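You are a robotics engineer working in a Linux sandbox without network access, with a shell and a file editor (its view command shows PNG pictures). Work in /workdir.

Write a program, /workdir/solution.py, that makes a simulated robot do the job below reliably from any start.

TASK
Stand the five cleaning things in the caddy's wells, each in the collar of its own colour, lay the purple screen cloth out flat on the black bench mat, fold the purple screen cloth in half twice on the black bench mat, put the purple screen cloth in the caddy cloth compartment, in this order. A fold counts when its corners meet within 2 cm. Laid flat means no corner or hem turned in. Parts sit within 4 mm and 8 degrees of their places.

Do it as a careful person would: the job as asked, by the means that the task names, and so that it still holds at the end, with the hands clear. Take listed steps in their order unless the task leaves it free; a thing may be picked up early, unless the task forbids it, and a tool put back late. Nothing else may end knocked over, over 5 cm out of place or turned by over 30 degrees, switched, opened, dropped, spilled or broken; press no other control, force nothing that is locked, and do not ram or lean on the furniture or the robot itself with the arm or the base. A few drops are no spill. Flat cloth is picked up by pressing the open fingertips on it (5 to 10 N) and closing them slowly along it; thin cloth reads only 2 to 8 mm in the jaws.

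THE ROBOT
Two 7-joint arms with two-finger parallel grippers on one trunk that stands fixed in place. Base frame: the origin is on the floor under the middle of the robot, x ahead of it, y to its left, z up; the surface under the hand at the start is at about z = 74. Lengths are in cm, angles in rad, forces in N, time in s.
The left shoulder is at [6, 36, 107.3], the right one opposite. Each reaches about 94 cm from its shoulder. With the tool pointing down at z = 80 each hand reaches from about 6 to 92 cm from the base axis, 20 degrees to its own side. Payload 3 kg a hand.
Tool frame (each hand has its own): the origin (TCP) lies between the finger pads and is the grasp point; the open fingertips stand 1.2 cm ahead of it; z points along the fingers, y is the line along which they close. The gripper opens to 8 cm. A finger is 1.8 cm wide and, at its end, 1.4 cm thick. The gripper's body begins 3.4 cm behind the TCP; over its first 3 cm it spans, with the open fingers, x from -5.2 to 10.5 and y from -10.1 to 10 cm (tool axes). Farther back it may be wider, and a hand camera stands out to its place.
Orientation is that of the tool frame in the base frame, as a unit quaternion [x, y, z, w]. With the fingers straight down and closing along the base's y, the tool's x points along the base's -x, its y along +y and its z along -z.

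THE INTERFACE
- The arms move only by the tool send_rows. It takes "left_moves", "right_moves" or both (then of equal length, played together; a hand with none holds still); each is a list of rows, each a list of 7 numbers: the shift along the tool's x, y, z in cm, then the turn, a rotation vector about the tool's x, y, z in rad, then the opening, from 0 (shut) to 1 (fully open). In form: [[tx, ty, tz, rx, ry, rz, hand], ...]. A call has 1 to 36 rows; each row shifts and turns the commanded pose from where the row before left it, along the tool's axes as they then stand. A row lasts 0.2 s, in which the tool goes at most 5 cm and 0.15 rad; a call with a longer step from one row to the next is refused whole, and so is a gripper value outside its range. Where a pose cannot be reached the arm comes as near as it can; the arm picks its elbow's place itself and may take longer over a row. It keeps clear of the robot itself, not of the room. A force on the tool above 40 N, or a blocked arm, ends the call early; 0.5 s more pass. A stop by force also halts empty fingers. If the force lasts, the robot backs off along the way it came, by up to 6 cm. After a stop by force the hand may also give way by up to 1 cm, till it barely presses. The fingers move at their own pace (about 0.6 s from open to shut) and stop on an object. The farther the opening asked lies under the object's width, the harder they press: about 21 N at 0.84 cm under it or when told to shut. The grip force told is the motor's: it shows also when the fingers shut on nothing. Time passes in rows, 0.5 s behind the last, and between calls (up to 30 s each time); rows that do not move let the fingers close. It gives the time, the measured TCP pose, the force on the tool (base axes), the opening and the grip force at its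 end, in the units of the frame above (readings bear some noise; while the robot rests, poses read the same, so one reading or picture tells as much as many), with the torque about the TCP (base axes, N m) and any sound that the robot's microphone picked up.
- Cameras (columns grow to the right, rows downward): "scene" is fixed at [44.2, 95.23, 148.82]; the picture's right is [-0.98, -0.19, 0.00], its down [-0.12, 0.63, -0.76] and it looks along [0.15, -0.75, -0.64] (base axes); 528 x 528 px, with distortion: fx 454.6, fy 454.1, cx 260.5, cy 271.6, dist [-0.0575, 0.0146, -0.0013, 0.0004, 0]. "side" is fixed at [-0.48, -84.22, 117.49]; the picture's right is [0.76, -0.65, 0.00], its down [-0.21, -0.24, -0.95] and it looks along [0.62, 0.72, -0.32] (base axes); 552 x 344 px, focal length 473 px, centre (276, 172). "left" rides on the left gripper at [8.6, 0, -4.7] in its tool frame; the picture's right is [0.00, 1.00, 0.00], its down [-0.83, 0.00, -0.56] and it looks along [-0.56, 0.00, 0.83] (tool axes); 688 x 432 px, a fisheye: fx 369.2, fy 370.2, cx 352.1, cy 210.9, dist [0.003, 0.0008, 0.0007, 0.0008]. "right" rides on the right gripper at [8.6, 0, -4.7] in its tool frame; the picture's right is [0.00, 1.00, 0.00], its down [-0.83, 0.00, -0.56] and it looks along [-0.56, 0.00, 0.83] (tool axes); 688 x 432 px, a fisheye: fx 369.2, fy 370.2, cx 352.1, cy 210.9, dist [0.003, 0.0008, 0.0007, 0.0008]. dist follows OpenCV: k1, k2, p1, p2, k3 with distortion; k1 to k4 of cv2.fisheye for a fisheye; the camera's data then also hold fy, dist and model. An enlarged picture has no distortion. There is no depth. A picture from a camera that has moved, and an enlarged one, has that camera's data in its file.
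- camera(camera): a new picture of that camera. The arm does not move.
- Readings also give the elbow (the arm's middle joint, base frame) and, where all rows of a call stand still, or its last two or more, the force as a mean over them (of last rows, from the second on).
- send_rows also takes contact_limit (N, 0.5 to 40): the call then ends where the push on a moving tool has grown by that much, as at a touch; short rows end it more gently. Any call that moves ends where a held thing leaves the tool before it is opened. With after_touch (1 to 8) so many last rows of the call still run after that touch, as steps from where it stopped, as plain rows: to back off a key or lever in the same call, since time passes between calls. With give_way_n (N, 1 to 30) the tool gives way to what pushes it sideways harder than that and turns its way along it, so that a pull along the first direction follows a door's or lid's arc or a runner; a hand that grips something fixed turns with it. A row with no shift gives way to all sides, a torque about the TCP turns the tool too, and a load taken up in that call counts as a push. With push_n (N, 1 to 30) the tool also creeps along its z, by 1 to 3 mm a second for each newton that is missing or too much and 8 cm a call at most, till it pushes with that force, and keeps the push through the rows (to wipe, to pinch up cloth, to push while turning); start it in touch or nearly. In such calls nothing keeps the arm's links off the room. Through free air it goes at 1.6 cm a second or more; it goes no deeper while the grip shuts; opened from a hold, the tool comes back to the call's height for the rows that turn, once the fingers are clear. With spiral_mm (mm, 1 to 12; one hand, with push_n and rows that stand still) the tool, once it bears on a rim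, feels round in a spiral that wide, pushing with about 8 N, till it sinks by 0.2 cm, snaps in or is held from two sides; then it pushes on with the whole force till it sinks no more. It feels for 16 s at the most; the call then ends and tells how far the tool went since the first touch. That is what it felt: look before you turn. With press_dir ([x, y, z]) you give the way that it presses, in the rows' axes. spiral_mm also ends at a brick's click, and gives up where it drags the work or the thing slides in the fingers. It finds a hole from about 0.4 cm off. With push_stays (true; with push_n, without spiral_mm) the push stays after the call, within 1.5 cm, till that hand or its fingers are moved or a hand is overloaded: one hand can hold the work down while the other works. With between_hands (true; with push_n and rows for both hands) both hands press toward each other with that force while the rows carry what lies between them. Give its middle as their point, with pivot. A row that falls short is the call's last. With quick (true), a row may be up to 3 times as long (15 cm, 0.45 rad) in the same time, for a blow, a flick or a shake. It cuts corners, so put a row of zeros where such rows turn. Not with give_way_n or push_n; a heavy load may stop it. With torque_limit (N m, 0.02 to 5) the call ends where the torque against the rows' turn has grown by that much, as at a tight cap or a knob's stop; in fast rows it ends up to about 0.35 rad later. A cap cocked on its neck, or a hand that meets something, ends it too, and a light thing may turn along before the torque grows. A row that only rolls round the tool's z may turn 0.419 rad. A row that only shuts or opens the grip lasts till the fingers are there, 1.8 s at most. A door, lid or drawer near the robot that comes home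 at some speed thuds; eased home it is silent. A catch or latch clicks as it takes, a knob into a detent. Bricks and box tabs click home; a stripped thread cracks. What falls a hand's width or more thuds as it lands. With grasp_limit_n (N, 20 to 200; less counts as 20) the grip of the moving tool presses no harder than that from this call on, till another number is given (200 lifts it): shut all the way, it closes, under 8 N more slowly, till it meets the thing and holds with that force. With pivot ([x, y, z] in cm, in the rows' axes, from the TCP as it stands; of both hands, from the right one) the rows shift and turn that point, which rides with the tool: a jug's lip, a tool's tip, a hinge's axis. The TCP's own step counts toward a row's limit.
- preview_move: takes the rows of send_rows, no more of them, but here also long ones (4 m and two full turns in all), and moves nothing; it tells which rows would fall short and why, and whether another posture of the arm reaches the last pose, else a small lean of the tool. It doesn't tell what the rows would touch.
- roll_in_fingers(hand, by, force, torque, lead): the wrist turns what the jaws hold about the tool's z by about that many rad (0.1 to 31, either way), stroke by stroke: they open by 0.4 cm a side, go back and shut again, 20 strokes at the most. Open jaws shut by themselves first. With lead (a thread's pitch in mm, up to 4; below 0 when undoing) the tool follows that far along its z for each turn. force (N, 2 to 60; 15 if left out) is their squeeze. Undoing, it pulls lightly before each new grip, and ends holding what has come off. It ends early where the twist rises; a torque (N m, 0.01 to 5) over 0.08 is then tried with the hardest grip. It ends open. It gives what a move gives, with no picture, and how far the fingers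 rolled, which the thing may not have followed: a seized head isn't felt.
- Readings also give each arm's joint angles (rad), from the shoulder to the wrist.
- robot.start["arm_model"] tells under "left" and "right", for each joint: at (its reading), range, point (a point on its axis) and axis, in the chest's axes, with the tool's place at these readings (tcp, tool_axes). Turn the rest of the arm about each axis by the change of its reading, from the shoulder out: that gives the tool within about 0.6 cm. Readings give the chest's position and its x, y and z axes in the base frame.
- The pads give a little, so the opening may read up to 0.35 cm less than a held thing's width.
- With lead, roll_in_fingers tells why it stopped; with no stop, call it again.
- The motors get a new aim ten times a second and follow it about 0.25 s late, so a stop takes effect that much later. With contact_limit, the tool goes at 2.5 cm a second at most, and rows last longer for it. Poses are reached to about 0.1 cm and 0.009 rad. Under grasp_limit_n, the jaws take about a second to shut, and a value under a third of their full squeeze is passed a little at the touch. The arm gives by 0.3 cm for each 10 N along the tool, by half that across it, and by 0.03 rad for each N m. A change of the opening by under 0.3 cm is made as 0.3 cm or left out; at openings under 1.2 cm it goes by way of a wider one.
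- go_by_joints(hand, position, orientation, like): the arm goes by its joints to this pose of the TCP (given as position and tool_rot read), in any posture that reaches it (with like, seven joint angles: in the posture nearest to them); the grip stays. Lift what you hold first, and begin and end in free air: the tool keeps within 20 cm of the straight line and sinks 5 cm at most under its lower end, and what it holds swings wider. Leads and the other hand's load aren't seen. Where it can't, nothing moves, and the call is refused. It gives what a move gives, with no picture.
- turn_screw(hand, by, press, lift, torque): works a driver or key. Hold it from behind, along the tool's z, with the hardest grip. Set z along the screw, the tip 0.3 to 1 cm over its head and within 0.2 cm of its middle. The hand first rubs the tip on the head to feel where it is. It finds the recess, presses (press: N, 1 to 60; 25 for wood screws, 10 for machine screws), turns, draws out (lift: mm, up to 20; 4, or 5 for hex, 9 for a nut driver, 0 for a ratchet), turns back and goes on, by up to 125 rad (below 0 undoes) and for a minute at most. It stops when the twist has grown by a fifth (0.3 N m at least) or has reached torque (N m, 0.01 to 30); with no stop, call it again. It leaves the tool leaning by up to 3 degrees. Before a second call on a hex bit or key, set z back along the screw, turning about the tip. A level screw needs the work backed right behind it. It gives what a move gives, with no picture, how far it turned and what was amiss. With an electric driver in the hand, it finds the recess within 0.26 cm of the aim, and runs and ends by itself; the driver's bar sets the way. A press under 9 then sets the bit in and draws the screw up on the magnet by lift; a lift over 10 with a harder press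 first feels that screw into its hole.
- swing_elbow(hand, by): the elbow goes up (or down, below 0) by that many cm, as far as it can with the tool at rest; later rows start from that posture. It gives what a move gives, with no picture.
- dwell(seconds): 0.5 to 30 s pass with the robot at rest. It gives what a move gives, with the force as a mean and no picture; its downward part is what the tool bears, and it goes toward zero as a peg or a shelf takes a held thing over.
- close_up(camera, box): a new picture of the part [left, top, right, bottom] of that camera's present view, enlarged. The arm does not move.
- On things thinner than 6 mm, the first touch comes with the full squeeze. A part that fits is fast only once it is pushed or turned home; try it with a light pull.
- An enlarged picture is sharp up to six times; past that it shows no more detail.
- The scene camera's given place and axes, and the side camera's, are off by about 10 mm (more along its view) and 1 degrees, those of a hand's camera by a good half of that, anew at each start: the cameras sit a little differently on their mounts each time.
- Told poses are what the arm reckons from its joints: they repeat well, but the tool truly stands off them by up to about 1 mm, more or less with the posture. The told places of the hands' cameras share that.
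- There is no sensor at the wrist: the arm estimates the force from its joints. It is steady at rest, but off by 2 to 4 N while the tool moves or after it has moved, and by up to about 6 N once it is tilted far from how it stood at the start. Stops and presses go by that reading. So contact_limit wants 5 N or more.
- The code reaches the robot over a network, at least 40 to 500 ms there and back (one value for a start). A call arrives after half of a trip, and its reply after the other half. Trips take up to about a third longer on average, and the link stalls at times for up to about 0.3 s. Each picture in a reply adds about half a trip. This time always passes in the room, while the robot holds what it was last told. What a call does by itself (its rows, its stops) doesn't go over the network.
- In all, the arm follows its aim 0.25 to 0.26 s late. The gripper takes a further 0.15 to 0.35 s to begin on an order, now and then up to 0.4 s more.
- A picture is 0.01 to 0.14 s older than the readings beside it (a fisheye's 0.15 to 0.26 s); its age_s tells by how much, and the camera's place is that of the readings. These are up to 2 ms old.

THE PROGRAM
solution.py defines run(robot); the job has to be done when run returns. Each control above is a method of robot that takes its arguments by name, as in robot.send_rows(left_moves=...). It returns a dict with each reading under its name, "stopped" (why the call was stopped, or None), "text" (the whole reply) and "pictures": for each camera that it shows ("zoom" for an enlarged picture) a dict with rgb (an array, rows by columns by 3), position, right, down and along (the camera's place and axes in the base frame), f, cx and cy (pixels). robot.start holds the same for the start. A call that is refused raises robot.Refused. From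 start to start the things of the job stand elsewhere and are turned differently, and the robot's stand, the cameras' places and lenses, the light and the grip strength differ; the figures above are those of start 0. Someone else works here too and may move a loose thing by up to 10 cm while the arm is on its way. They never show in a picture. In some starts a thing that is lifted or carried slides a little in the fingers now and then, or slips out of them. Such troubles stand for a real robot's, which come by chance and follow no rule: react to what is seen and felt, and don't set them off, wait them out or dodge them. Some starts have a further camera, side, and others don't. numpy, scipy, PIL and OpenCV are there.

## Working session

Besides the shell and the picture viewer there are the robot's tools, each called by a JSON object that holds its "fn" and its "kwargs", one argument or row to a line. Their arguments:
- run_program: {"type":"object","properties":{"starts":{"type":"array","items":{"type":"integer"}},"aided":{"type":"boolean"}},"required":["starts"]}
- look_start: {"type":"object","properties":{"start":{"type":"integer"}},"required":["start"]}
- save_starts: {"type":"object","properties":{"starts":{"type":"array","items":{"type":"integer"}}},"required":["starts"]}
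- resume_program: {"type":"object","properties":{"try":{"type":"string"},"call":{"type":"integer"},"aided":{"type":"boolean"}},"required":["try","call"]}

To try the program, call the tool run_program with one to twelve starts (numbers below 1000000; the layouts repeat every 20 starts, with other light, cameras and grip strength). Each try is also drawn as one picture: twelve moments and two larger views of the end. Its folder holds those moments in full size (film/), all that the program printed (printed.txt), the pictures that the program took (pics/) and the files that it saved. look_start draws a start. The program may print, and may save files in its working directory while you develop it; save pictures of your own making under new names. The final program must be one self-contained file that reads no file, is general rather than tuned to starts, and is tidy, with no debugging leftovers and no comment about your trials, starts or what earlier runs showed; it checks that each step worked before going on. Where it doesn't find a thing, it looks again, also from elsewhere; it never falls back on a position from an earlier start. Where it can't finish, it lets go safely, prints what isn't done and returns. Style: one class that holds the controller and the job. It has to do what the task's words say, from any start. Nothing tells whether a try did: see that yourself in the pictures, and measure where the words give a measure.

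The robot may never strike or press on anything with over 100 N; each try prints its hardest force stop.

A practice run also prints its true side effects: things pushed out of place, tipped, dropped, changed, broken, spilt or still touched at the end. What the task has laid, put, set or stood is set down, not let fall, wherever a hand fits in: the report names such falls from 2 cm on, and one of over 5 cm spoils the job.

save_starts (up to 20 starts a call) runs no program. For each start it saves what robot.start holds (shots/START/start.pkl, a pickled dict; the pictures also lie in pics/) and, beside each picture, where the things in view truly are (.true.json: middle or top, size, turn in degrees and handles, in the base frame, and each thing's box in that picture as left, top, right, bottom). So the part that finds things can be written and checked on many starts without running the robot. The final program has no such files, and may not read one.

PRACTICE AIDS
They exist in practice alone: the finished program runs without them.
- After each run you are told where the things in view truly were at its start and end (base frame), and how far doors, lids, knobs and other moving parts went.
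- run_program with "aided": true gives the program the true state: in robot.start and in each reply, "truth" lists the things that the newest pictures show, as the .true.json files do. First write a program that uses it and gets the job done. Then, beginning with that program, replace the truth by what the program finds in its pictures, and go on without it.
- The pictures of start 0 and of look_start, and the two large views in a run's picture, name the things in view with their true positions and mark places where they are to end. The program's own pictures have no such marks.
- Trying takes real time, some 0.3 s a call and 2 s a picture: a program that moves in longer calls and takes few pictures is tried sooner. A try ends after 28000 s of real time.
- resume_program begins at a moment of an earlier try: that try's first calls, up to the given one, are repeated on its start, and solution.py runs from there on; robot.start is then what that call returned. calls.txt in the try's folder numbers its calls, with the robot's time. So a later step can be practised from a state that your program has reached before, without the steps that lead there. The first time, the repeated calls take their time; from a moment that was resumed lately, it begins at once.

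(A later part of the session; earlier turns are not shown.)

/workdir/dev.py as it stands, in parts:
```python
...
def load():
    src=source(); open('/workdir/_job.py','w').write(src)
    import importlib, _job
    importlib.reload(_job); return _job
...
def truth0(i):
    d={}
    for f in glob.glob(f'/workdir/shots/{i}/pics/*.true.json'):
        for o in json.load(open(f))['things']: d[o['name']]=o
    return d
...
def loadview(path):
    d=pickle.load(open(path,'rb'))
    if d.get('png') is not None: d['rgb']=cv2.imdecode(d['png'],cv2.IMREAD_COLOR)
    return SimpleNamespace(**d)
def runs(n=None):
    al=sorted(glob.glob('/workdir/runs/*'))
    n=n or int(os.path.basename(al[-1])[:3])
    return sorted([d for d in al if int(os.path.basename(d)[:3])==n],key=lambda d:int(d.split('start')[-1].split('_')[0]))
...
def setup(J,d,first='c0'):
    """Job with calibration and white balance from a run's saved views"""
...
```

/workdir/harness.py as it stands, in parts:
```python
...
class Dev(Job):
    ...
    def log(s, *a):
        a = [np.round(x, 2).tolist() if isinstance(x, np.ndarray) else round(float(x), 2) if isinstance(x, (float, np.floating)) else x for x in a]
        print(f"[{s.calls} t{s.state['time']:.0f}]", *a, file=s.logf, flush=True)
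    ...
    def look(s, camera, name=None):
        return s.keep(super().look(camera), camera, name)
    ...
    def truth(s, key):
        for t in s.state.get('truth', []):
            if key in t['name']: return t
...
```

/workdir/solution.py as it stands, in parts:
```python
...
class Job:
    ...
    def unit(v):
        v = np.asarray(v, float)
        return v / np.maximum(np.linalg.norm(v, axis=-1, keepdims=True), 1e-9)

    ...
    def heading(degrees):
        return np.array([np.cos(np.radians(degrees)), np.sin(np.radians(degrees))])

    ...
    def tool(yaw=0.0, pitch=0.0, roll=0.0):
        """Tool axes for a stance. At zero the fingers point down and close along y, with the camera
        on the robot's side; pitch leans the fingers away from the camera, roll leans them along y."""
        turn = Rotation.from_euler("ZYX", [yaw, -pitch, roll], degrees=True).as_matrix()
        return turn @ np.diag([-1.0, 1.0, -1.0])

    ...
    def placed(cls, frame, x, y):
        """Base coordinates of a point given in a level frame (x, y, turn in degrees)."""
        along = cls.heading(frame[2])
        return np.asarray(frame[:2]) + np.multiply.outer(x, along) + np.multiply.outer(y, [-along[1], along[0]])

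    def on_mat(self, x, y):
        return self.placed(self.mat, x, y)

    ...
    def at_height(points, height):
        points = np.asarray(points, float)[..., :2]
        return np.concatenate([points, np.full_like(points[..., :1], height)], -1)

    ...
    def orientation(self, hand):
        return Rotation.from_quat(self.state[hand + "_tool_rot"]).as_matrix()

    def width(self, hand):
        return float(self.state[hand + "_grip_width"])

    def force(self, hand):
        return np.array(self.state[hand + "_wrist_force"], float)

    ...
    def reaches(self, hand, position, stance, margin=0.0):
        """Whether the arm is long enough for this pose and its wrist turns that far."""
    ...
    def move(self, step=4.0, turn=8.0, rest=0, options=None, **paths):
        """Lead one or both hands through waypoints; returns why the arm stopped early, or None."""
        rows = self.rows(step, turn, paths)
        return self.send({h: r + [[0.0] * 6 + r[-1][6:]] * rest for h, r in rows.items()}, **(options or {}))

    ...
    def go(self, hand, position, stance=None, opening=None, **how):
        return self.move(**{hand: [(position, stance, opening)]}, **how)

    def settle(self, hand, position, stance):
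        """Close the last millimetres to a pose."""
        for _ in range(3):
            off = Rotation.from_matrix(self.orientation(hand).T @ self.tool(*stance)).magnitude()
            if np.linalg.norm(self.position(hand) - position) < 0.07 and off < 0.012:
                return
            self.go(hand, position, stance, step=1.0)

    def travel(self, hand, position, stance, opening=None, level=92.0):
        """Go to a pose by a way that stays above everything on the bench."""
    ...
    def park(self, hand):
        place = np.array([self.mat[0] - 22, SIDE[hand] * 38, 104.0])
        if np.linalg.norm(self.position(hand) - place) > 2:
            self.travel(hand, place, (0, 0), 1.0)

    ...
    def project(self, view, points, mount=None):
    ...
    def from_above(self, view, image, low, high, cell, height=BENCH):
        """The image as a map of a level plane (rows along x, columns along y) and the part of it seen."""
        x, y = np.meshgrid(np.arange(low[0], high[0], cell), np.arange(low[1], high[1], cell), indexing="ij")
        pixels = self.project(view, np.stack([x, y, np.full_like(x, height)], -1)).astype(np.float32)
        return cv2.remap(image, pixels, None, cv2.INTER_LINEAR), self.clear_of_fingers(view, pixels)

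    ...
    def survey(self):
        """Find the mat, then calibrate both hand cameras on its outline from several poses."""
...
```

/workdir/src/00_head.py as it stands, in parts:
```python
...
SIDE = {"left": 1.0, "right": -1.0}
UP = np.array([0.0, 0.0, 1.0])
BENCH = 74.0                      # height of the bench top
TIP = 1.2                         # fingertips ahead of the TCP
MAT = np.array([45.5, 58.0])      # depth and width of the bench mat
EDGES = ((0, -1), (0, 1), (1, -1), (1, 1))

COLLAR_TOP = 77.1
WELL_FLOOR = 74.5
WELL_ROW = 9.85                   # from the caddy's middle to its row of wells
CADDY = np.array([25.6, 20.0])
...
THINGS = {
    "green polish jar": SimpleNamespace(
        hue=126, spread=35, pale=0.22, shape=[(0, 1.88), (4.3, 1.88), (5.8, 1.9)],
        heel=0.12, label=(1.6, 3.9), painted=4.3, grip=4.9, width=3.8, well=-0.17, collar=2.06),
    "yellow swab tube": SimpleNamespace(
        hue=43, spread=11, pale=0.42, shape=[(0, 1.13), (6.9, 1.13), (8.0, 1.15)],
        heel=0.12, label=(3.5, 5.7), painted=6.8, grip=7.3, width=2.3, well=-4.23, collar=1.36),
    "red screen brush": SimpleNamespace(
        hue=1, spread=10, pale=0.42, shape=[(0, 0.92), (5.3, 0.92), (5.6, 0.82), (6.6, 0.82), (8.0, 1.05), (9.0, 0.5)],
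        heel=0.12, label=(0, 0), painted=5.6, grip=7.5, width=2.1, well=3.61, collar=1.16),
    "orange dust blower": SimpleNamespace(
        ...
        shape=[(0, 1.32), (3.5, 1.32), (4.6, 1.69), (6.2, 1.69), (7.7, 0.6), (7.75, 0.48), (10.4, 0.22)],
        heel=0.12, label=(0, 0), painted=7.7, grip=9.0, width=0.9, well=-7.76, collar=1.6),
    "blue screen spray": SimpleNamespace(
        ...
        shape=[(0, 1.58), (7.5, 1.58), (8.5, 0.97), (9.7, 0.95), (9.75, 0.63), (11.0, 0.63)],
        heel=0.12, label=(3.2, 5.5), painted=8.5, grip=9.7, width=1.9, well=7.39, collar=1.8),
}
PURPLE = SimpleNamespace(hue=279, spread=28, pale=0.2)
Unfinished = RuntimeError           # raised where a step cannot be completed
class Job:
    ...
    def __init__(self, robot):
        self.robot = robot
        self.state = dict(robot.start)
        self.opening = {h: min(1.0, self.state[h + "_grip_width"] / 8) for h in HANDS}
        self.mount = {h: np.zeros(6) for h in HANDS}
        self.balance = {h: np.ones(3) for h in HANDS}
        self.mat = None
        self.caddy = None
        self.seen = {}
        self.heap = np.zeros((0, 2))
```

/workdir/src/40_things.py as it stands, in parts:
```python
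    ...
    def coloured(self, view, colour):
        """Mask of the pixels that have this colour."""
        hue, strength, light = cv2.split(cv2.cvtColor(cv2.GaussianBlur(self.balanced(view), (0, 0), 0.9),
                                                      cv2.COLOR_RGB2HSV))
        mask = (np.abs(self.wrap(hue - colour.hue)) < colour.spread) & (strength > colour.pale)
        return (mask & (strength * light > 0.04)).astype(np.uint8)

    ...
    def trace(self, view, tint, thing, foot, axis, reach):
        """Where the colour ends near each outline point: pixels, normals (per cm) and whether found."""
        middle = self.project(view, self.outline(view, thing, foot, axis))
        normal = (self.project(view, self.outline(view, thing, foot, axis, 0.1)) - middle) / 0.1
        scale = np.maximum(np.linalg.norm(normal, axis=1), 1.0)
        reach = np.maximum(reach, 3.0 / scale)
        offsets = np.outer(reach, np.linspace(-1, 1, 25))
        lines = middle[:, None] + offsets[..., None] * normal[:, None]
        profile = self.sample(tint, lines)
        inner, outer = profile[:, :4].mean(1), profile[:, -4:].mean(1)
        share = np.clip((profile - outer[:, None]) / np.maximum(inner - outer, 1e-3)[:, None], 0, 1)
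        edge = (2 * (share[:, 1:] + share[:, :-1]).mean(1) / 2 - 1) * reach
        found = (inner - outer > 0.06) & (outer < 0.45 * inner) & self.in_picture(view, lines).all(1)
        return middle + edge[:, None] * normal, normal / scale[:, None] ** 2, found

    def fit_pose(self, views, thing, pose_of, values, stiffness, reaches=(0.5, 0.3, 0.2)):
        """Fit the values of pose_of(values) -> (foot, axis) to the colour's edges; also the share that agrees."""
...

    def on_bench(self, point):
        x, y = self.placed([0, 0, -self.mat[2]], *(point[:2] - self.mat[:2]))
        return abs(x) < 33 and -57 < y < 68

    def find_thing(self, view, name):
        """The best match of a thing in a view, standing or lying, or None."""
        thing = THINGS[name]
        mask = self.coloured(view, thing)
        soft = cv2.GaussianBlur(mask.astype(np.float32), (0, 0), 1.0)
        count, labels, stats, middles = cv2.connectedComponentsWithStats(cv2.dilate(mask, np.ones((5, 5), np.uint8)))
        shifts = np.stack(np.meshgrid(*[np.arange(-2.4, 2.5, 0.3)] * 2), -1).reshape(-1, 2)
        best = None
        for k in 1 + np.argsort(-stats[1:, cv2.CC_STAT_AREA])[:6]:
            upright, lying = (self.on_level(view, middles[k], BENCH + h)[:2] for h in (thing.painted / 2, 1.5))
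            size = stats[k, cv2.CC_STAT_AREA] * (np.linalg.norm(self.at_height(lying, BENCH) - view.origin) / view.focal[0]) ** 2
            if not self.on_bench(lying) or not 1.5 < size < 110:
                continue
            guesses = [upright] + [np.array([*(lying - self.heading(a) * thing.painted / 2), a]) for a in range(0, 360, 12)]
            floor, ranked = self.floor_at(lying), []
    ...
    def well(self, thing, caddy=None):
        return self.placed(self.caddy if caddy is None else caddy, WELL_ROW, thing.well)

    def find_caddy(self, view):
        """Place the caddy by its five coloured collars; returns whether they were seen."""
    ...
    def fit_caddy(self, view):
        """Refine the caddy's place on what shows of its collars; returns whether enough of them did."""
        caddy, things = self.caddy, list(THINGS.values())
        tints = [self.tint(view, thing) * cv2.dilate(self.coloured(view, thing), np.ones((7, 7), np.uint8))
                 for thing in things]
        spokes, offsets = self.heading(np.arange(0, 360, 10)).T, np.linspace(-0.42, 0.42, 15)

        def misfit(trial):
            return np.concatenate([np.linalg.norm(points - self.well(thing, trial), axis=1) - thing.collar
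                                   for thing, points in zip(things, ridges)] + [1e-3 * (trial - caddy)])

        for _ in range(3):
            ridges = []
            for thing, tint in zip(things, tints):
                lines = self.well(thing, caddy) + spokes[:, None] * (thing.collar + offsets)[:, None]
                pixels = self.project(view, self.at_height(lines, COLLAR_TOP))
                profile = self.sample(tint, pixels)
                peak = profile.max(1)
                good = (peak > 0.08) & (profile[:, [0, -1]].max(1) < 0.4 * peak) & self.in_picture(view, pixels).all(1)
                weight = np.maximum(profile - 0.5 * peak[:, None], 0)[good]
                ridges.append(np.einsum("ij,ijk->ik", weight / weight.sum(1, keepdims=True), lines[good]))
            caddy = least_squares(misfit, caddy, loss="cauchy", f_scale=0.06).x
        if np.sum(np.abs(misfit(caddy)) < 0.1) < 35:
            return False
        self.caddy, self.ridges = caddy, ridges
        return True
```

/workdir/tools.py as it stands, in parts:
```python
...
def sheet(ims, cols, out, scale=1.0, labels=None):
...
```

View /workdir/v/a.png

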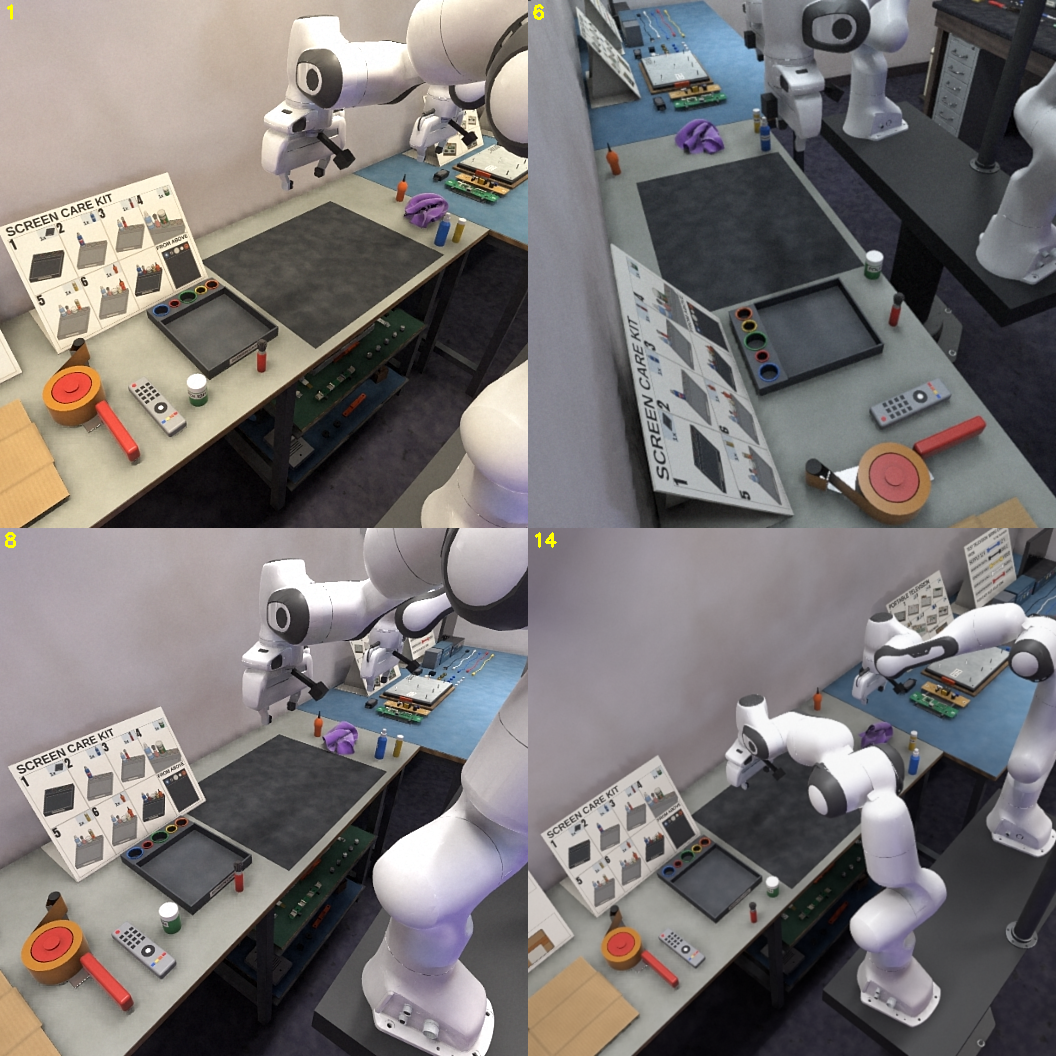

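```bash
cd /workdir && python3 - <<'E'
import re
p='src/00_head.py'; s=open(p).read()
s=s.replace("heel=0.12, label=(1.6, 3.9), painted=4.3, grip=4.9","heel=0.2, label=(1.6, 3.9), painted=4.4, grip=5.0")
s=s.replace("heel=0.12, label=(3.5, 5.7), painted=6.8, grip=7.3","heel=0.17, label=(3.5, 5.7), painted=6.8, grip=7.6")
s=s.replace("heel=0.12, label=(0, 0), painted=5.6, grip=7.5","heel=0.17, label=(0, 0), painted=5.68, grip=7.7")
s=s.replace("heel=0.12, label=(0, 0), painted=7.7, grip=9.0","heel=0.17, label=(0, 0), painted=7.7, grip=9.2")
s=s.replace("heel=0.12, label=(3.2, 5.5), painted=8.5, grip=9.7","heel=0.17, label=(3.2, 5.5), painted=8.47, grip=9.8")
s=s.replace("        self.heap = np.zeros((0, 2))\n","        self.heap = np.zeros((0, 3))\n")
s=s.replace("EDGES = (","WALL = 31.5                       # from the mat's middle to the wall behind the bench\nEDGES = (")
open(p,'w').write(s)
p='src/40_things.py'; s=open(p).read()
s=s.replace("edge = (2 * (share[:, 1:] + share[:, :-1]).mean(1) / 2 - 1) * reach","edge = ((share[:, 1:] + share[:, :-1]).mean(1) - 1) * reach")
s=s.replace("self.caddy, self.ridges = caddy, ridges","self.caddy = caddy")
open(p,'w').write(s)
E
cat > src/50_stock.py <<'E'
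    # ------------------------------------------------------------------ keeping clear

    def surface(self, thing, foot, axis):
        """Points on the surface of a thing."""
        levels, radii = np.array(thing.shape).T
        heights = np.linspace(0, levels[-1], 9)
        across = self.unit(np.cross(axis, [0.6, 0.8, 0.1]))
        ring = self.heading(np.arange(0, 360, 45)).T @ [across, np.cross(axis, across)]
        return (foot + heights[:, None, None] * axis + np.interp(heights, levels, radii)[:, None, None] * ring).reshape(-1, 3)

    def fixtures(self):
        """Points on the wall, on the caddy's rim and on the leaflet that leans behind it."""
        y, z = (a.ravel() for a in np.meshgrid(np.arange(-60.0, 70.0, 2.0), np.arange(0.0, 28.0, 2.0)))
        wall = np.column_stack([self.on_mat(np.full_like(y, WALL), y), BENCH + z])
        near = np.abs(y) < 36
        leaflet = np.column_stack([self.placed(self.caddy, WELL_ROW + 4.9 + 0.5 * z[near], y[near]), BENCH + z[near]])
        span = np.linspace(-0.5, 0.5, 26)
        rim = [self.placed(self.caddy, *(CADDY * np.column_stack(np.broadcast_arrays(x, y))).T)
               for x, y in ((span, -0.5), (span, 0.5), (-0.5, span), (0.5, span), (0.28, span))]
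        return np.vstack([wall, leaflet, self.at_height(np.vstack(rim), COLLAR_TOP)])

    def neighbours(self, name):
        return {other: self.surface(THINGS[other], seen.foot, seen.axis) for other, seen in self.seen.items() if other != name}

    def clearance(self, position, stance, gap, points):
        """Distance from the points, and from the bench, to a hand whose fingers stand gap apart."""
        axes = self.tool(*stance)
        local = (points - position) @ axes
        boxes = (([-5.2, -10.1, -25.0], [10.5, 10.1, -3.4]), ([-0.9, -gap / 2 - 1.5, -3.4], [0.9, gap / 2 + 1.5, TIP]))
        beyond = [np.maximum(low - local, local - high) for low, high in np.array(boxes)]
        distance = min(np.min(np.linalg.norm(np.maximum(b, 0), axis=1) + np.minimum(b.max(1), 0), initial=50) for b in beyond)
        return min(distance, position[2] - self.hang(stance) - BENCH)

    def hang(self, stance):
        """How far the gripper's body reaches below the TCP."""
        corners = np.array([[x, y, -3.4] for x in (-5.2, 10.5) for y in (-10.1, 10.1)])
        return -(corners @ self.tool(*stance)[2]).min()

    def grasps(self, hand, name, foot):
        """Stances for holding a thing that stands at foot, best first, each with what is in its way or None."""
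        thing, position = THINGS[name], foot + THINGS[name].grip * UP
        others, fixed = self.neighbours(name), self.fixtures()
        options = []
        for pitch in (8, 20, 32, 44):
            for yaw in range(-90, 91, 15):
                if not self.reaches(hand, position, (yaw, pitch), 1.0):
                    continue
                room = {key: self.clearance(position, (yaw, pitch), thing.width + 2.4, points)
                        for key, points in (*others.items(), ("fixtures", fixed))}
                tightest = min(room, key=room.get)
                if room["fixtures"] > 0.5:
                    cloth = self.clearance(position, (yaw, pitch), thing.width + 2.4, self.heap)
                    merit = min(room[tightest], 1.5) + 0.15 * min(cloth, 1.0) - pitch / 40 - abs(yaw) / 300
                    options.append((merit + 5 * (room[tightest] > 0.4), (yaw, pitch), None if room[tightest] > 0.4 else tightest))
        return [option[1:] for option in sorted(options, key=lambda option: -option[0])]

    def free_spot(self, name):
        """The place on the mat, within reach of both hands, that is farthest from everything else."""
        taken = np.vstack([self.fixtures(), self.heap, *self.neighbours(name).values()])[:, :2]
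        spots = np.array([self.on_mat(x, y) for x in np.arange(-17.0, 6.0, 2.0) for y in np.arange(-22.0, 22.0, 2.0)])
        spots = spots[(np.abs(spots[:, 1]) < 15) & (spots[:, 0] > 44) & (spots[:, 0] < 68)]
        room = np.linalg.norm(spots[:, None] - taken, axis=2).min(1)
        return self.at_height(spots[np.argmax(np.minimum(room, 13) + 0.05 * spots[:, 1] - 0.02 * spots[:, 0])], BENCH)

    # ------------------------------------------------------------------ finding, taking and setting down

    def scan(self, hand, wanted=None):
        """Take a picture and note the things that it shows well."""
        view = self.look(hand)
        for name in THINGS:
            found = None if name in self.stocked else self.find_thing(view, name)
            if found and (name == wanted or name not in self.seen or found.score > 0.75):
                self.seen[name] = found
        return view

    def note_heap(self, view):
        """Keep a rough dome over the crumpled cloth, to stay clear of it."""
        low, cell = self.on_mat(-30, -62), 1.0
        mask, seen = self.from_above(view, self.coloured(view, PURPLE), low, low + [60, 124], cell, BENCH + 3)
        depth = ndimage.distance_transform_edt(ndimage.binary_fill_holes(mask * seen)) * cell
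        if np.count_nonzero(depth) > 60:
            self.heap = np.column_stack([low + np.argwhere(depth) * cell, BENCH + np.minimum(2.5 + 1.5 * depth[depth > 0], 9.5)])

    def outlooks(self, near):
        """Poses from which the hands' cameras see the whole bench, those nearest to a point first."""
        poses = [(hand, np.array([*self.on_mat(x, SIDE[hand] * y), 100.0]), (0, pitch))
                 for hand in HANDS for x, y, pitch in ((-14, 41, -15), (3, 38, 0), (-14, 12, -15), (2, 14, 0))]
        poses = [pose for pose in poses if self.reaches(*pose)]
        return sorted(poses, key=lambda pose: np.linalg.norm(pose[1][:2] + [8, 0] - near[:2]))

    def use(self, hand):
        """Take the other hand out of the way of this one."""
        self.park(HANDS[hand == "left"])

    def search(self, name, near):
        """Look over the bench until a thing is found."""
        for hand, position, stance in self.outlooks(near):
            if name in self.seen:
                return
            self.use(hand)
            self.travel(hand, position, stance, 1.0)
            self.note_heap(self.scan(hand))
        if name not in self.seen:
            raise Unfinished(f"the {name} was not found")

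    def pick(self, hand, name, stance):
        """Grip a standing thing near its top. Returns its foot and axis in the tool's axes, or None."""
        thing, expected = THINGS[name], self.seen.pop(name).foot
        opening = (thing.width + 2.4) / 8
        above = self.at_height(expected, 87.0 + max(self.hang(stance), TIP))
        self.use(hand)
        self.travel(hand, above, stance, opening)
        self.scan(hand, name)
        found = self.seen.get(name)
        if not found or not found.standing or np.linalg.norm(found.foot - expected) > 1.5:
            return None
        position = found.foot + thing.grip * UP
        top = self.at_height(position, found.foot[2] + thing.shape[-1][0] + TIP + 1.0)
        stopped = self.go(hand, top, stance) or self.go(hand, position, stance, step=0.5, options={"contact_limit": 8})
        view = self.look(hand)
        found = self.find_thing(view, name)
        if not stopped and found and found.standing and np.linalg.norm(found.foot + thing.grip * UP - position) < 0.9:
            self.settle(hand, found.foot + thing.grip * UP, stance)
            self.move(**{hand: [(None, None, (thing.width + 0.8) / 8), (None, None, 0.0)]}, rest=4)
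            if abs(self.width(hand) - thing.width) < max(0.5, 0.3 * thing.width):
                axes = self.orientation(hand)
                return SimpleNamespace(name=name, foot=(found.foot - self.position(hand)) @ axes, axis=UP @ axes)
        self.let_go(hand, opening)
        return None

    def let_go(self, hand, opening):
        """Open the fingers a little and lift the hand straight off."""
        self.move(**{hand: [(None, None, opening)]}, rest=3)
        self.go(hand, self.at_height(self.position(hand), 87.0 + max(self.hang(self.stance(hand)), TIP)), step=1.5)

    def holding(self, hand, held):
        return self.width(hand) > 0.4 * THINGS[held.name].width

    def check_grip(self, hand, held, view):
        """Measure anew how a thing sits in the fingers; returns whether it was seen there."""
        axes, position = self.orientation(hand), self.position(hand)

        def pose_of(values):
            turn = Rotation.from_rotvec([values[3], values[4], 0.0])
            return position + axes @ (turn.apply(held.foot) + values[:3]), axes @ turn.apply(held.axis)

        values, agree = self.fit_pose([view], THINGS[held.name], pose_of, np.zeros(5), np.array([0.3, 0.5, 0.1, 5.0, 1.0]),
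                                      (0.8, 0.5, 0.3, 0.2))
        foot, axis = pose_of(values)
        held.foot, held.axis = (foot - position) @ axes, axis @ axes
        return agree > 0.4

    def hand_for(self, held, foot, stance):
        """Where the TCP has to be for the held thing's foot to be at this point."""
        return foot - self.tool(*stance) @ held.foot

    def carry(self, hand, held, route, stance):
        """Carry a thing along a route, no higher than is needed; returns whether it is still held."""
        thing, start, first = THINGS[held.name], self.position(hand), self.stance(hand)
        foot = start + self.orientation(hand) @ held.foot
        points = np.vstack([self.fixtures(), self.heap, *self.neighbours(held.name).values()])
        corners = np.array([foot, *route])[:, :2]
        way = np.vstack([np.linspace(a, b, 16) for a, b in zip(corners, corners[1:])])
        close = np.linalg.norm(points[:, None, :2] - way, axis=2).min(1) < max(r for _, r in thing.shape) + 1.5
        level = max(route[-1][2], np.max(points[close, 2], initial=BENCH) + 1.2)
        stances = [*np.linspace(first, [*stance, 0.0][:3], 16), *[stance] * (len(way) - 16)]
        while level < 86 and min(self.clearance(self.hand_for(held, self.at_height(spot, level), s), s, thing.width, points)
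                                 for spot, s in zip(way[1:], stances[1:])) < 0.8:
            level += 1.0
        path = [(self.hand_for(held, self.at_height(spot, level), stance), stance) for spot in route]
        stopped = (self.go(hand, start + (level - foot[2]) * UP, step=1.0)
                   or self.move(step=2.5, turn=6.0, rest=1, **{hand: [*path, (self.hand_for(held, route[-1], stance),)]}))
        return not stopped and self.holding(hand, held)

    def lower(self, hand, depth, step):
        """Go straight down until something is touched; returns whether it was."""
        return bool(self.go(hand, self.position(hand) - depth * UP, step=step, options={"contact_limit": 5}))

    def set_down(self, hand, held):
        """Stand the held thing on a free part of the mat."""
        thing, spot, pitch = THINGS[held.name], self.free_spot(held.name), self.stance(hand)[1]
        stance = next((s for s, _ in self.grasps(hand, held.name, spot) if abs(s[1] - pitch) < 5), (0, pitch))
        if self.carry(hand, held, [spot + 1.5 * UP], stance):
            self.check_grip(hand, held, self.look(hand))
            self.lower(hand, 3.0, 0.2)
        self.seen[held.name] = SimpleNamespace(foot=spot, axis=UP, standing=True)
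        self.let_go(hand, (thing.width + 1.6) / 8)

    # ------------------------------------------------------------------ stocking the caddy

    def insert(self, held):
        """Stand the thing that the left hand holds in its well; returns whether it went in."""
        thing, stance = THINGS[held.name], (self.caddy[2], self.stance("left")[1])
        hover = COLLAR_TOP + 0.9
        route = [self.at_height(self.placed(self.caddy, WELL_ROW - back, thing.well), hover) for back in (7.0, 0.0)]
        if not self.carry("left", held, route, stance):
            return False
        for nudge in ((0, 0), (0.2, 0), (-0.2, 0), (0, 0.2), (0, -0.2)):
            view = self.look("left")
            if not self.fit_caddy(view) or not self.check_grip("left", held, view):
                return False
            goal = self.at_height(self.well(thing) + nudge, COLLAR_TOP + 0.4)
            self.settle("left", self.hand_for(held, goal, stance), stance)
            if not self.lower("left", 1.1, 0.1):
                self.lower("left", 2.8, 0.2)
            if (self.position("left") + self.orientation("left") @ held.foot)[2] < WELL_FLOOR + 0.8:
                self.let_go("left", (self.width("left") + 0.7) / 8)
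                return True
            self.go("left", self.hand_for(held, self.at_height(goal, hover), stance), step=0.5, rest=1)
        return False

    def locate_caddy(self):
        for x, y, z in ((3, 42.5, 92), (0, 36, 94), (-4, 48, 94), (-8, 42.5, 96)):
            self.travel("left", np.array([*self.on_mat(x, y), z]), (0, 5), 1.0)
            if self.find_caddy(self.look("left")):
                return
        raise Unfinished("the caddy was not found")

    def advance(self, name, shift=False):
        """Do the next thing that brings a thing nearer to its well, or (shift) only out of the way."""
        self.search(name, self.last_place.get(name, self.mat))
        found = self.seen[name]
        self.last_place[name] = found.foot
        if not found.standing:
            raise Unfinished("lying")
        hand = "left" if found.foot[1] > -18 else "right"
        options = self.grasps(hand, name, found.foot)
        if not options:
            raise Unfinished(f"the {name} is out of reach")
        stance, blocker = options[0]
        if blocker and not shift:
            return self.advance(blocker, True)
        held = self.pick(hand, name, stance)
        if held and hand == "left" and not shift and stance[1] < 25 and self.insert(held):
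            self.stocked.append(name)
            self.seen[name] = SimpleNamespace(foot=self.at_height(self.well(THINGS[name]), WELL_FLOOR), axis=UP, standing=True)
        elif held and self.holding(hand, held):
            self.set_down(hand, held)
        elif held:
            self.let_go(hand, 0.5)

    def stock_caddy(self):
        self.locate_caddy()
        for name in THINGS:
            self.search(name, self.on_mat(-20, 42 if name[0] in "gr" else -42))
        for name in THINGS:
            for _ in range(10):
                if name not in self.stocked:
                    self.advance(name)
E
python3 - <<'E'
p='/workdir/src/00_head.py'; s=open(p).read()
s=s.replace("        self.seen = {}\n","        self.seen = {}\n        self.last_place = {}\n        self.stocked = []\n")
open(p,'w').write(s)
E
cat >> harness.py <<'E'
    def pose_truth(s, name):
        t = s.truth(name)
        return t and (t['centre'], t['tilt'], t['foot_top_z'])
    def pick(s, hand, name, stance):
        s.log('PICK', hand, name, stance, s.seen[name].foot)
        r = super().pick(hand, name, stance)
        s.log('  ->', r and r.foot, 'w', s.width(hand), 'F', s.state[hand + '_gripper_force'], 'tcp', s.position(hand), s.pose_truth(name))
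        return r
    def check_grip(s, hand, held, view):
        f0 = held.foot.copy(); r = super().check_grip(hand, held, view)
        ax = s.orientation(hand); foot = s.position(hand) + ax @ held.foot; axis = ax @ held.axis
        s.log('  grip', r, 'moved', held.foot - f0, 'axis', axis, 'centre', foot + axis * THINGS[held.name].shape[-1][0] / 2, 'w', s.width(hand), s.pose_truth(held.name))
        return r
    def fit_caddy(s, view):
        r = super().fit_caddy(view); s.log('  caddy', r, s.caddy); return r
    def lower(s, hand, depth, step):
        r = super().lower(hand, depth, step); s.log('  lower', r, s.position(hand), s.force(hand)); return r
    def insert(s, held):
        r = super().insert(held); s.log('INSERT', held.name, r); return r
    def set_down(s, hand, held):
        s.log('SETDOWN', held.name); return super().set_down(hand, held)
    def search(s, name, near):
        if name not in s.seen: s.log('SEARCH', name, near)
        return super().search(name, near)
E
cat > exp1.py <<'E'
def run(robot):
    j = Dev(robot)
    try:
        j.survey(); j.log(j.mat)
        j.stock_caddy()
    except Exception as e:
        import traceback; j.log(traceback.format_exc())
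    j.log('END')
E
python3 dev.py exp1.py && python3 -m py_compile solution.py
```

```text
(no output)
```

{"fn": "run_program", "kwargs": {
  "starts": [0,3,6],
  "aided": true
}}

```text
start 0: the program ran to its end; ended at 38 s after 30 calls; force stops 0; side effects: none; picture: runs/009_start0/film.png
truly, at the start (base frame, cm): blue screen spray middle [46.2, -47.1, 79.5], turned -112.0 degrees; red screen brush middle [45.6, 38.8, 78.5], turned -114.0 degrees; green polish jar middle [47.3, 32.2, 76.9], turned 23.0 degrees; yellow swab tube middle [47.9, -37.4, 78.0], turned 66.0 degrees; orange dust blower middle [80.0, -42.7, 79.2], turned -68.0 degrees; purple screen cloth middle [64.8, -40.8, 76.1], its own corners [[56.8, -34.7, 76.5], [64.1, -39.6, 74.1], [70.8, -41.8, 74.1], [63.9, -32.5, 74.1]], 19% lying open; black bench mat top [66.5, -4.0, 74.0], turned -90.0 degrees; caddy cloth compartment top [62.6, 38.5, 74.5], turned 90.0 degrees; screen care caddy middle [65.2, 38.5, 75.5], turned -90.0 degrees
truly, at the end (base frame, cm): blue screen spray middle [46.2, -47.1, 79.5], turned -112.0 degrees; red screen brush middle [45.6, 38.8, 78.5], turned -114.0 degrees; green polish jar middle [47.3, 32.2, 76.9], turned 23.0 degrees; yellow swab tube middle [47.9, -37.4, 78.0], turned 66.0 degrees; orange dust blower middle [80.0, -42.7, 79.2], turned -68.0 degrees; purple screen cloth middle [64.8, -40.8, 76.1], its own corners [[56.8, -34.7, 76.5], [64.1, -39.6, 74.1], [70.8, -41.8, 74.1], [63.9, -32.5, 74.1]], 19% lying open; black bench mat top [66.5, -4.0, 74.0], turned -90.0 degrees; caddy cloth compartment top [62.6, 38.5, 74.5], turned 90.0 degrees; screen care caddy middle [65.2, 38.5, 75.5], turned -90.0 degrees

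start 3: the program ran to its end; ended at 35 s after 23 calls; force stops 0; side effects: none; picture: runs/009_start3/film.png
truly, at the start (base frame, cm): blue screen spray middle [52.3, -22.3, 79.5], turned 48.0 degrees; red screen brush middle [54.4, 56.0, 78.5], turned -82.0 degrees; green polish jar middle [53.0, 45.2, 76.9], turned -123.0 degrees; yellow swab tube middle [55.7, -29.6, 78.0], turned 136.0 degrees; orange dust blower middle [80.6, -28.7, 79.2], turned 29.0 degrees; purple screen cloth middle [70.9, -33.5, 75.9], its own corners [[67.1, -23.6, 76.6], [70.9, -31.4, 74.1], [77.2, -35.2, 74.1], [69.5, -25.7, 77.5]], 21% lying open; black bench mat top [71.4, 11.0, 74.0], turned -90.0 degrees; caddy cloth compartment top [67.6, 53.5, 74.5], turned 90.0 degrees; screen care caddy middle [70.2, 53.5, 75.5], turned -90.0 degrees
truly, at the end (base frame, cm): blue screen spray middle [52.3, -22.3, 79.5], turned 48.0 degrees; red screen brush middle [54.4, 56.0, 78.5], turned -82.0 degrees; green polish jar middle [53.0, 45.2, 76.9], turned -123.0 degrees; yellow swab tube middle [55.7, -29.6, 78.0], turned 136.0 degrees; orange dust blower middle [80.6, -28.7, 79.2], turned 29.0 degrees; purple screen cloth middle [70.9, -33.5, 75.9], its own corners [[67.1, -23.6, 76.6], [70.9, -31.4, 74.1], [77.2, -35.2, 74.1], [69.5, -25.7, 77.5]], 21% lying open; black bench mat top [71.4, 11.0, 74.0], turned -90.0 degrees; caddy cloth compartment top [67.6, 53.5, 74.5], turned 90.0 degrees; screen care caddy middle [70.2, 53.5, 75.5], turned -90.0 degrees; green signal board middle [63.2, -64.0, 76.3], turned 0.0 degrees

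start 6: the program ran to its end; ended at 32 s after 25 calls; force stops 0; side effects: none; picture: runs/009_start6/film.png
truly, at the start (base frame, cm): blue screen spray middle [41.9, -36.0, 79.5], turned -177.0 degrees; red screen brush middle [41.7, 42.8, 78.5], turned -81.0 degrees; green polish jar middle [38.6, 28.2, 76.9], turned -177.0 degrees; yellow swab tube middle [40.5, -48.4, 78.0], turned 146.0 degrees; orange dust blower middle [89.0, -40.8, 79.2], turned -153.0 degrees; purple screen cloth middle [59.6, -49.7, 75.7], its own corners [[55.7, -39.7, 76.6], [58.5, -48.1, 74.1], [64.8, -50.8, 74.1], [61.3, -42.2, 74.4]], 22% lying open; black bench mat top [61.5, -4.0, 74.0], turned -90.0 degrees; caddy cloth compartment top [57.6, 38.5, 74.5], turned 90.0 degrees; screen care caddy middle [60.2, 38.5, 75.5], turned -90.0 degrees
truly, at the end (base frame, cm): blue screen spray middle [41.9, -36.0, 79.5], turned -177.0 degrees; red screen brush middle [41.7, 42.8, 78.5], turned -81.0 degrees; green polish jar middle [38.6, 28.2, 76.9], turned -177.0 degrees; yellow swab tube middle [40.5, -48.4, 78.0], turned 146.0 degrees; orange dust blower middle [89.0, -40.8, 79.2], turned -153.0 degrees; purple screen cloth middle [59.6, -49.7, 75.7], its own corners [[55.7, -39.7, 76.6], [58.5, -48.1, 74.1], [64.8, -50.8, 74.1], [61.3, -42.2, 74.4]], 22% lying open; black bench mat top [61.5, -4.0, 74.0], turned -90.0 degrees; caddy cloth compartment top [57.6, 38.5, 74.5], turned 90.0 degrees; screen care caddy middle [60.2, 38.5, 75.5], turned -90.0 degrees; grey replacement remote middle [48.7, 60.5, 74.9], turned 2.0 degrees
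```

```bash
cd /workdir && tail -n 30 runs/009*/log.txt | cut -c1-220
```

```text
==> runs/009_start0/log.txt <==
[15 t14] [66.56, -3.97, 0.05]
[17 t18]   caddy True [65.35, 38.54, 0.05]
[17 t18] SEARCH green polish jar [46.52, 38.01]
[20 t22] SEARCH yellow swab tube [46.6, -45.99]
[23 t26] SEARCH red screen brush [46.52, 38.01]
[30 t38] Traceback (most recent call last):
  File "solution.py", line 871, in run
    j.stock_caddy()
    ~~~~~~~~~~~~~^^
  File "solution.py", line 805, in stock_caddy
    self.advance(name)
    ~~~~~~~~~~~~^^^^^^
  File "solution.py", line 781, in advance
    raise Unfinished("lying")
RuntimeError: lying

[30 t38] END

==> runs/009_start3/log.txt <==
[15 t18] [71.33, 11.03, -0.03]
[17 t22]   caddy True [70.13, 53.42, 0.01]
[17 t22] SEARCH green polish jar [51.35, 53.04]
[20 t28] SEARCH yellow swab tube [51.31, -30.96]
[23 t34] Traceback (most recent call last):
  File "solution.py", line 871, in run
    j.stock_caddy()
    ~~~~~~~~~~~~~^^
  File "solution.py", line 805, in stock_caddy
    self.advance(name)
    ~~~~~~~~~~~~^^^^^^
  File "solution.py", line 781, in advance
    raise Unfinished("lying")
RuntimeError: lying

[23 t34] END

==> runs/009_start6/log.txt <==
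[15 t16] [61.57, -3.96, -0.03]
[17 t19]   caddy True [60.32, 38.55, -0.14]
[17 t19] SEARCH green polish jar [41.59, 38.05]
[20 t24] SEARCH orange dust blower [41.55, -45.95]
[25 t31] Traceback (most recent call last):
  File "solution.py", line 871, in run
    j.stock_caddy()
    ~~~~~~~~~~~~~^^
  File "solution.py", line 805, in stock_caddy
    self.advance(name)
    ~~~~~~~~~~~~^^^^^^
  File "solution.py", line 781, in advance
    raise Unfinished("lying")
RuntimeError: lying

[25 t31] END
```

```bash
cd /workdir && cat > t1.py <<'E'
from dev import *
from tools import *
J=load()
ims=[];lab=[]
for d in runs():
    j=setup(J,d); T=truth0(int(d.split('start')[-1]))
    for f in sorted(glob.glob(d+'/v*.pkl'))[10:]:
        v=loadview(f); ims.append(v.rgb); lab.append(f.split('start')[-1][:-4])
        for n in J.THINGS:
            r=j.find_thing(v,n)
            if r: print(lab[-1],n[:6],r.standing,np.round(r.foot[:2]-T[n]['centre'][:2],1),round(r.score,2))
sheet(ims,3,'v/a.png',0.7,lab)
E
python3 t1.py
```

```text
0/v017_left green  False [29.   4.7] 0.64
0/v020_left green  False [29.1  7.1] 0.62
0/v023_right yellow True [ 0. -0.] 0.75
0/v023_right orange True [0.1 0. ] 0.82
0/v023_right blue s True [ 0.1 -0.1] 1.05
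0/v026_left green  False [29.1  7.4] 0.62
0/v028_left green  True [27.1  5.9] 0.62
0/v030_left green  True [29.3  8.3] 0.54
0/v030_left red sc True [0.  0.3] 0.92
0/v030_left orange True [ 0.5 -0.5] 1.02
3/v017_left green  False [28.2  9.2] 0.66
3/v020_left green  False [28.4  6.9] 0.6
3/v020_left red sc True [-0.  -0.1] 0.92
3/v023_right yellow True [-0.1 -0. ] 0.85
3/v023_right orange True [0.1 0. ] 0.98
3/v023_right blue s True [-0.1  0. ] 0.85
6/v017_left green  False [32.6  8.7] 0.67
6/v020_left green  False [32.9 11.1] 0.61
6/v020_left yellow False [30.7 83.8] 0.5
6/v020_left red sc True [0.  0.1] 0.88
6/v023_right blue s True [0. 0.] 0.96
6/v025_right orange True [ 0.3 -0.1] 1.04
```

View /workdir/v/a.png

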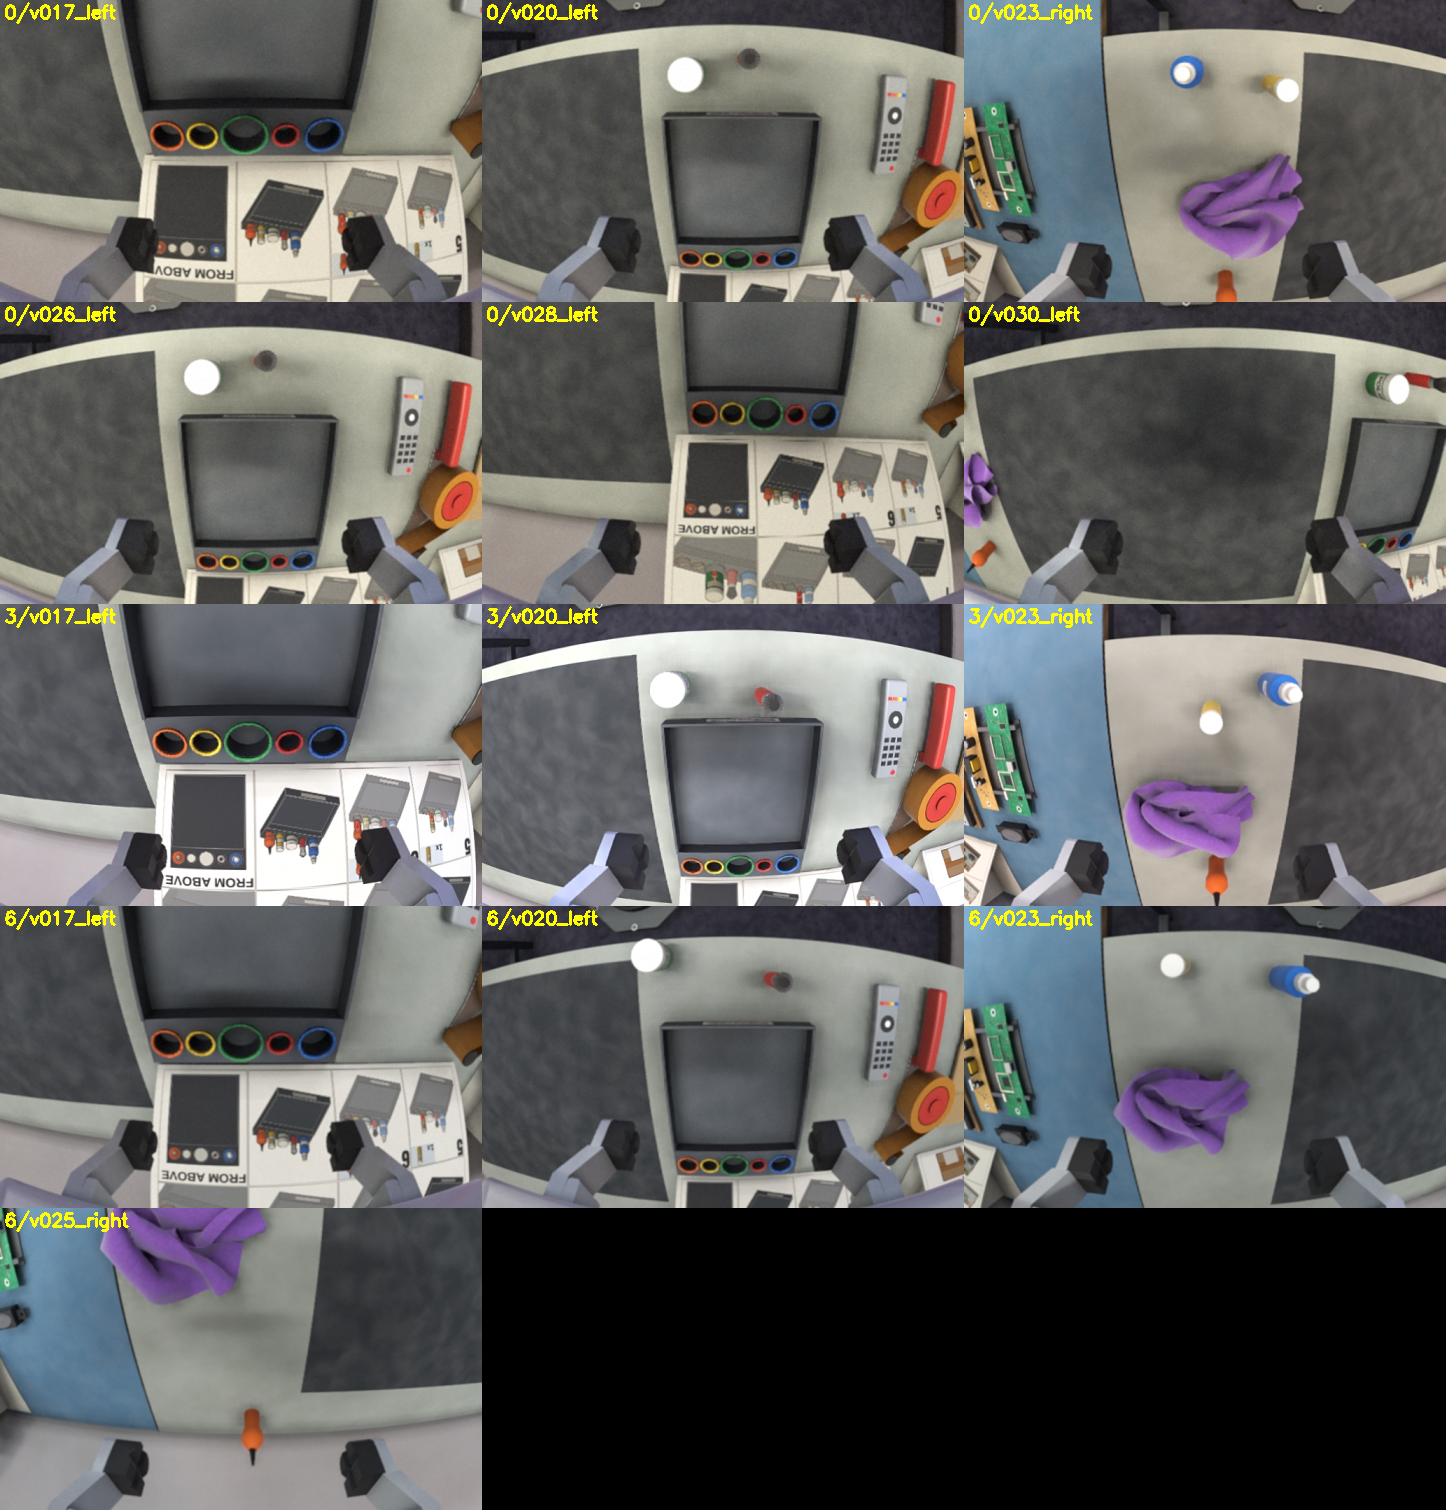

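```bash
cd /workdir && python3 - <<'E'
p='src/40_things.py'; s=open(p).read()
s=s.replace('''    def on_bench(self, point):
        x, y = self.placed([0, 0, -self.mat[2]], *(point[:2] - self.mat[:2]))
        return abs(x) < 33 and -57 < y < 68
''','''    def on_bench(self, point):
        """Whether a point lies on the part of the bench that is worked on, and not behind the leaflet."""
        x, y = self.placed([0, 0, -self.mat[2]], *(point[:2] - self.mat[:2]))
        ahead, beside = self.placed([0, 0, -self.caddy[2]], *(point[:2] - self.caddy[:2]))
        return abs(x) < 33 and -57 < y < 68 and not (ahead > WELL_ROW + 5 and abs(beside) < 24)
''')
s=s.replace('''        mask = self.coloured(view, thing)
        soft =''','''        mask = self.coloured(view, thing)
        collar = self.well(thing) + (thing.collar + 0.6) * self.heading(np.arange(0, 360, 20)).T
        cv2.fillPoly(mask, [self.project(view, self.at_height(collar, COLLAR_TOP)).round().astype(np.int32)], 0)
        soft =''')
open(p,'w').write(s)
p='src/50_stock.py'; s=open(p).read()
s=s.replace('''        poses = [(hand, np.array([*self.on_mat(x, SIDE[hand] * y), 100.0]), (0, pitch))
                 for hand in HANDS for x, y, pitch in ((-14, 41, -15), (3, 38, 0), (-14, 12, -15), (2, 14, 0))]
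        poses = [pose for pose in poses if self.reaches(*pose)]
        return sorted(poses, key=lambda pose: np.linalg.norm(pose[1][:2] + [8, 0] - near[:2]))
''','''        poses = [(hand, np.array([*self.on_mat(x, SIDE[hand] * y), 98.0]), (SIDE[hand] * yaw, 0)) for hand in HANDS
                 for x, y, yaw in ((-16, 30, 75), (-22, 42, 0), (-6, 44, 0), (2, 24, 50), (-14, 50, -60),
                                   (-20, 10, 0), (-4, 14, 0), (-10, 12, -60))]
        poses = [pose for pose in poses if self.reaches(*pose)]
        return sorted(poses, key=lambda pose: np.linalg.norm(pose[1][:2] + 9 * self.heading(pose[2][0]) - near[:2]))
''')
open(p,'w').write(s)
E
python3 dev.py exp1.py && python3 -m py_compile solution.py
```

```text
(no output)
```

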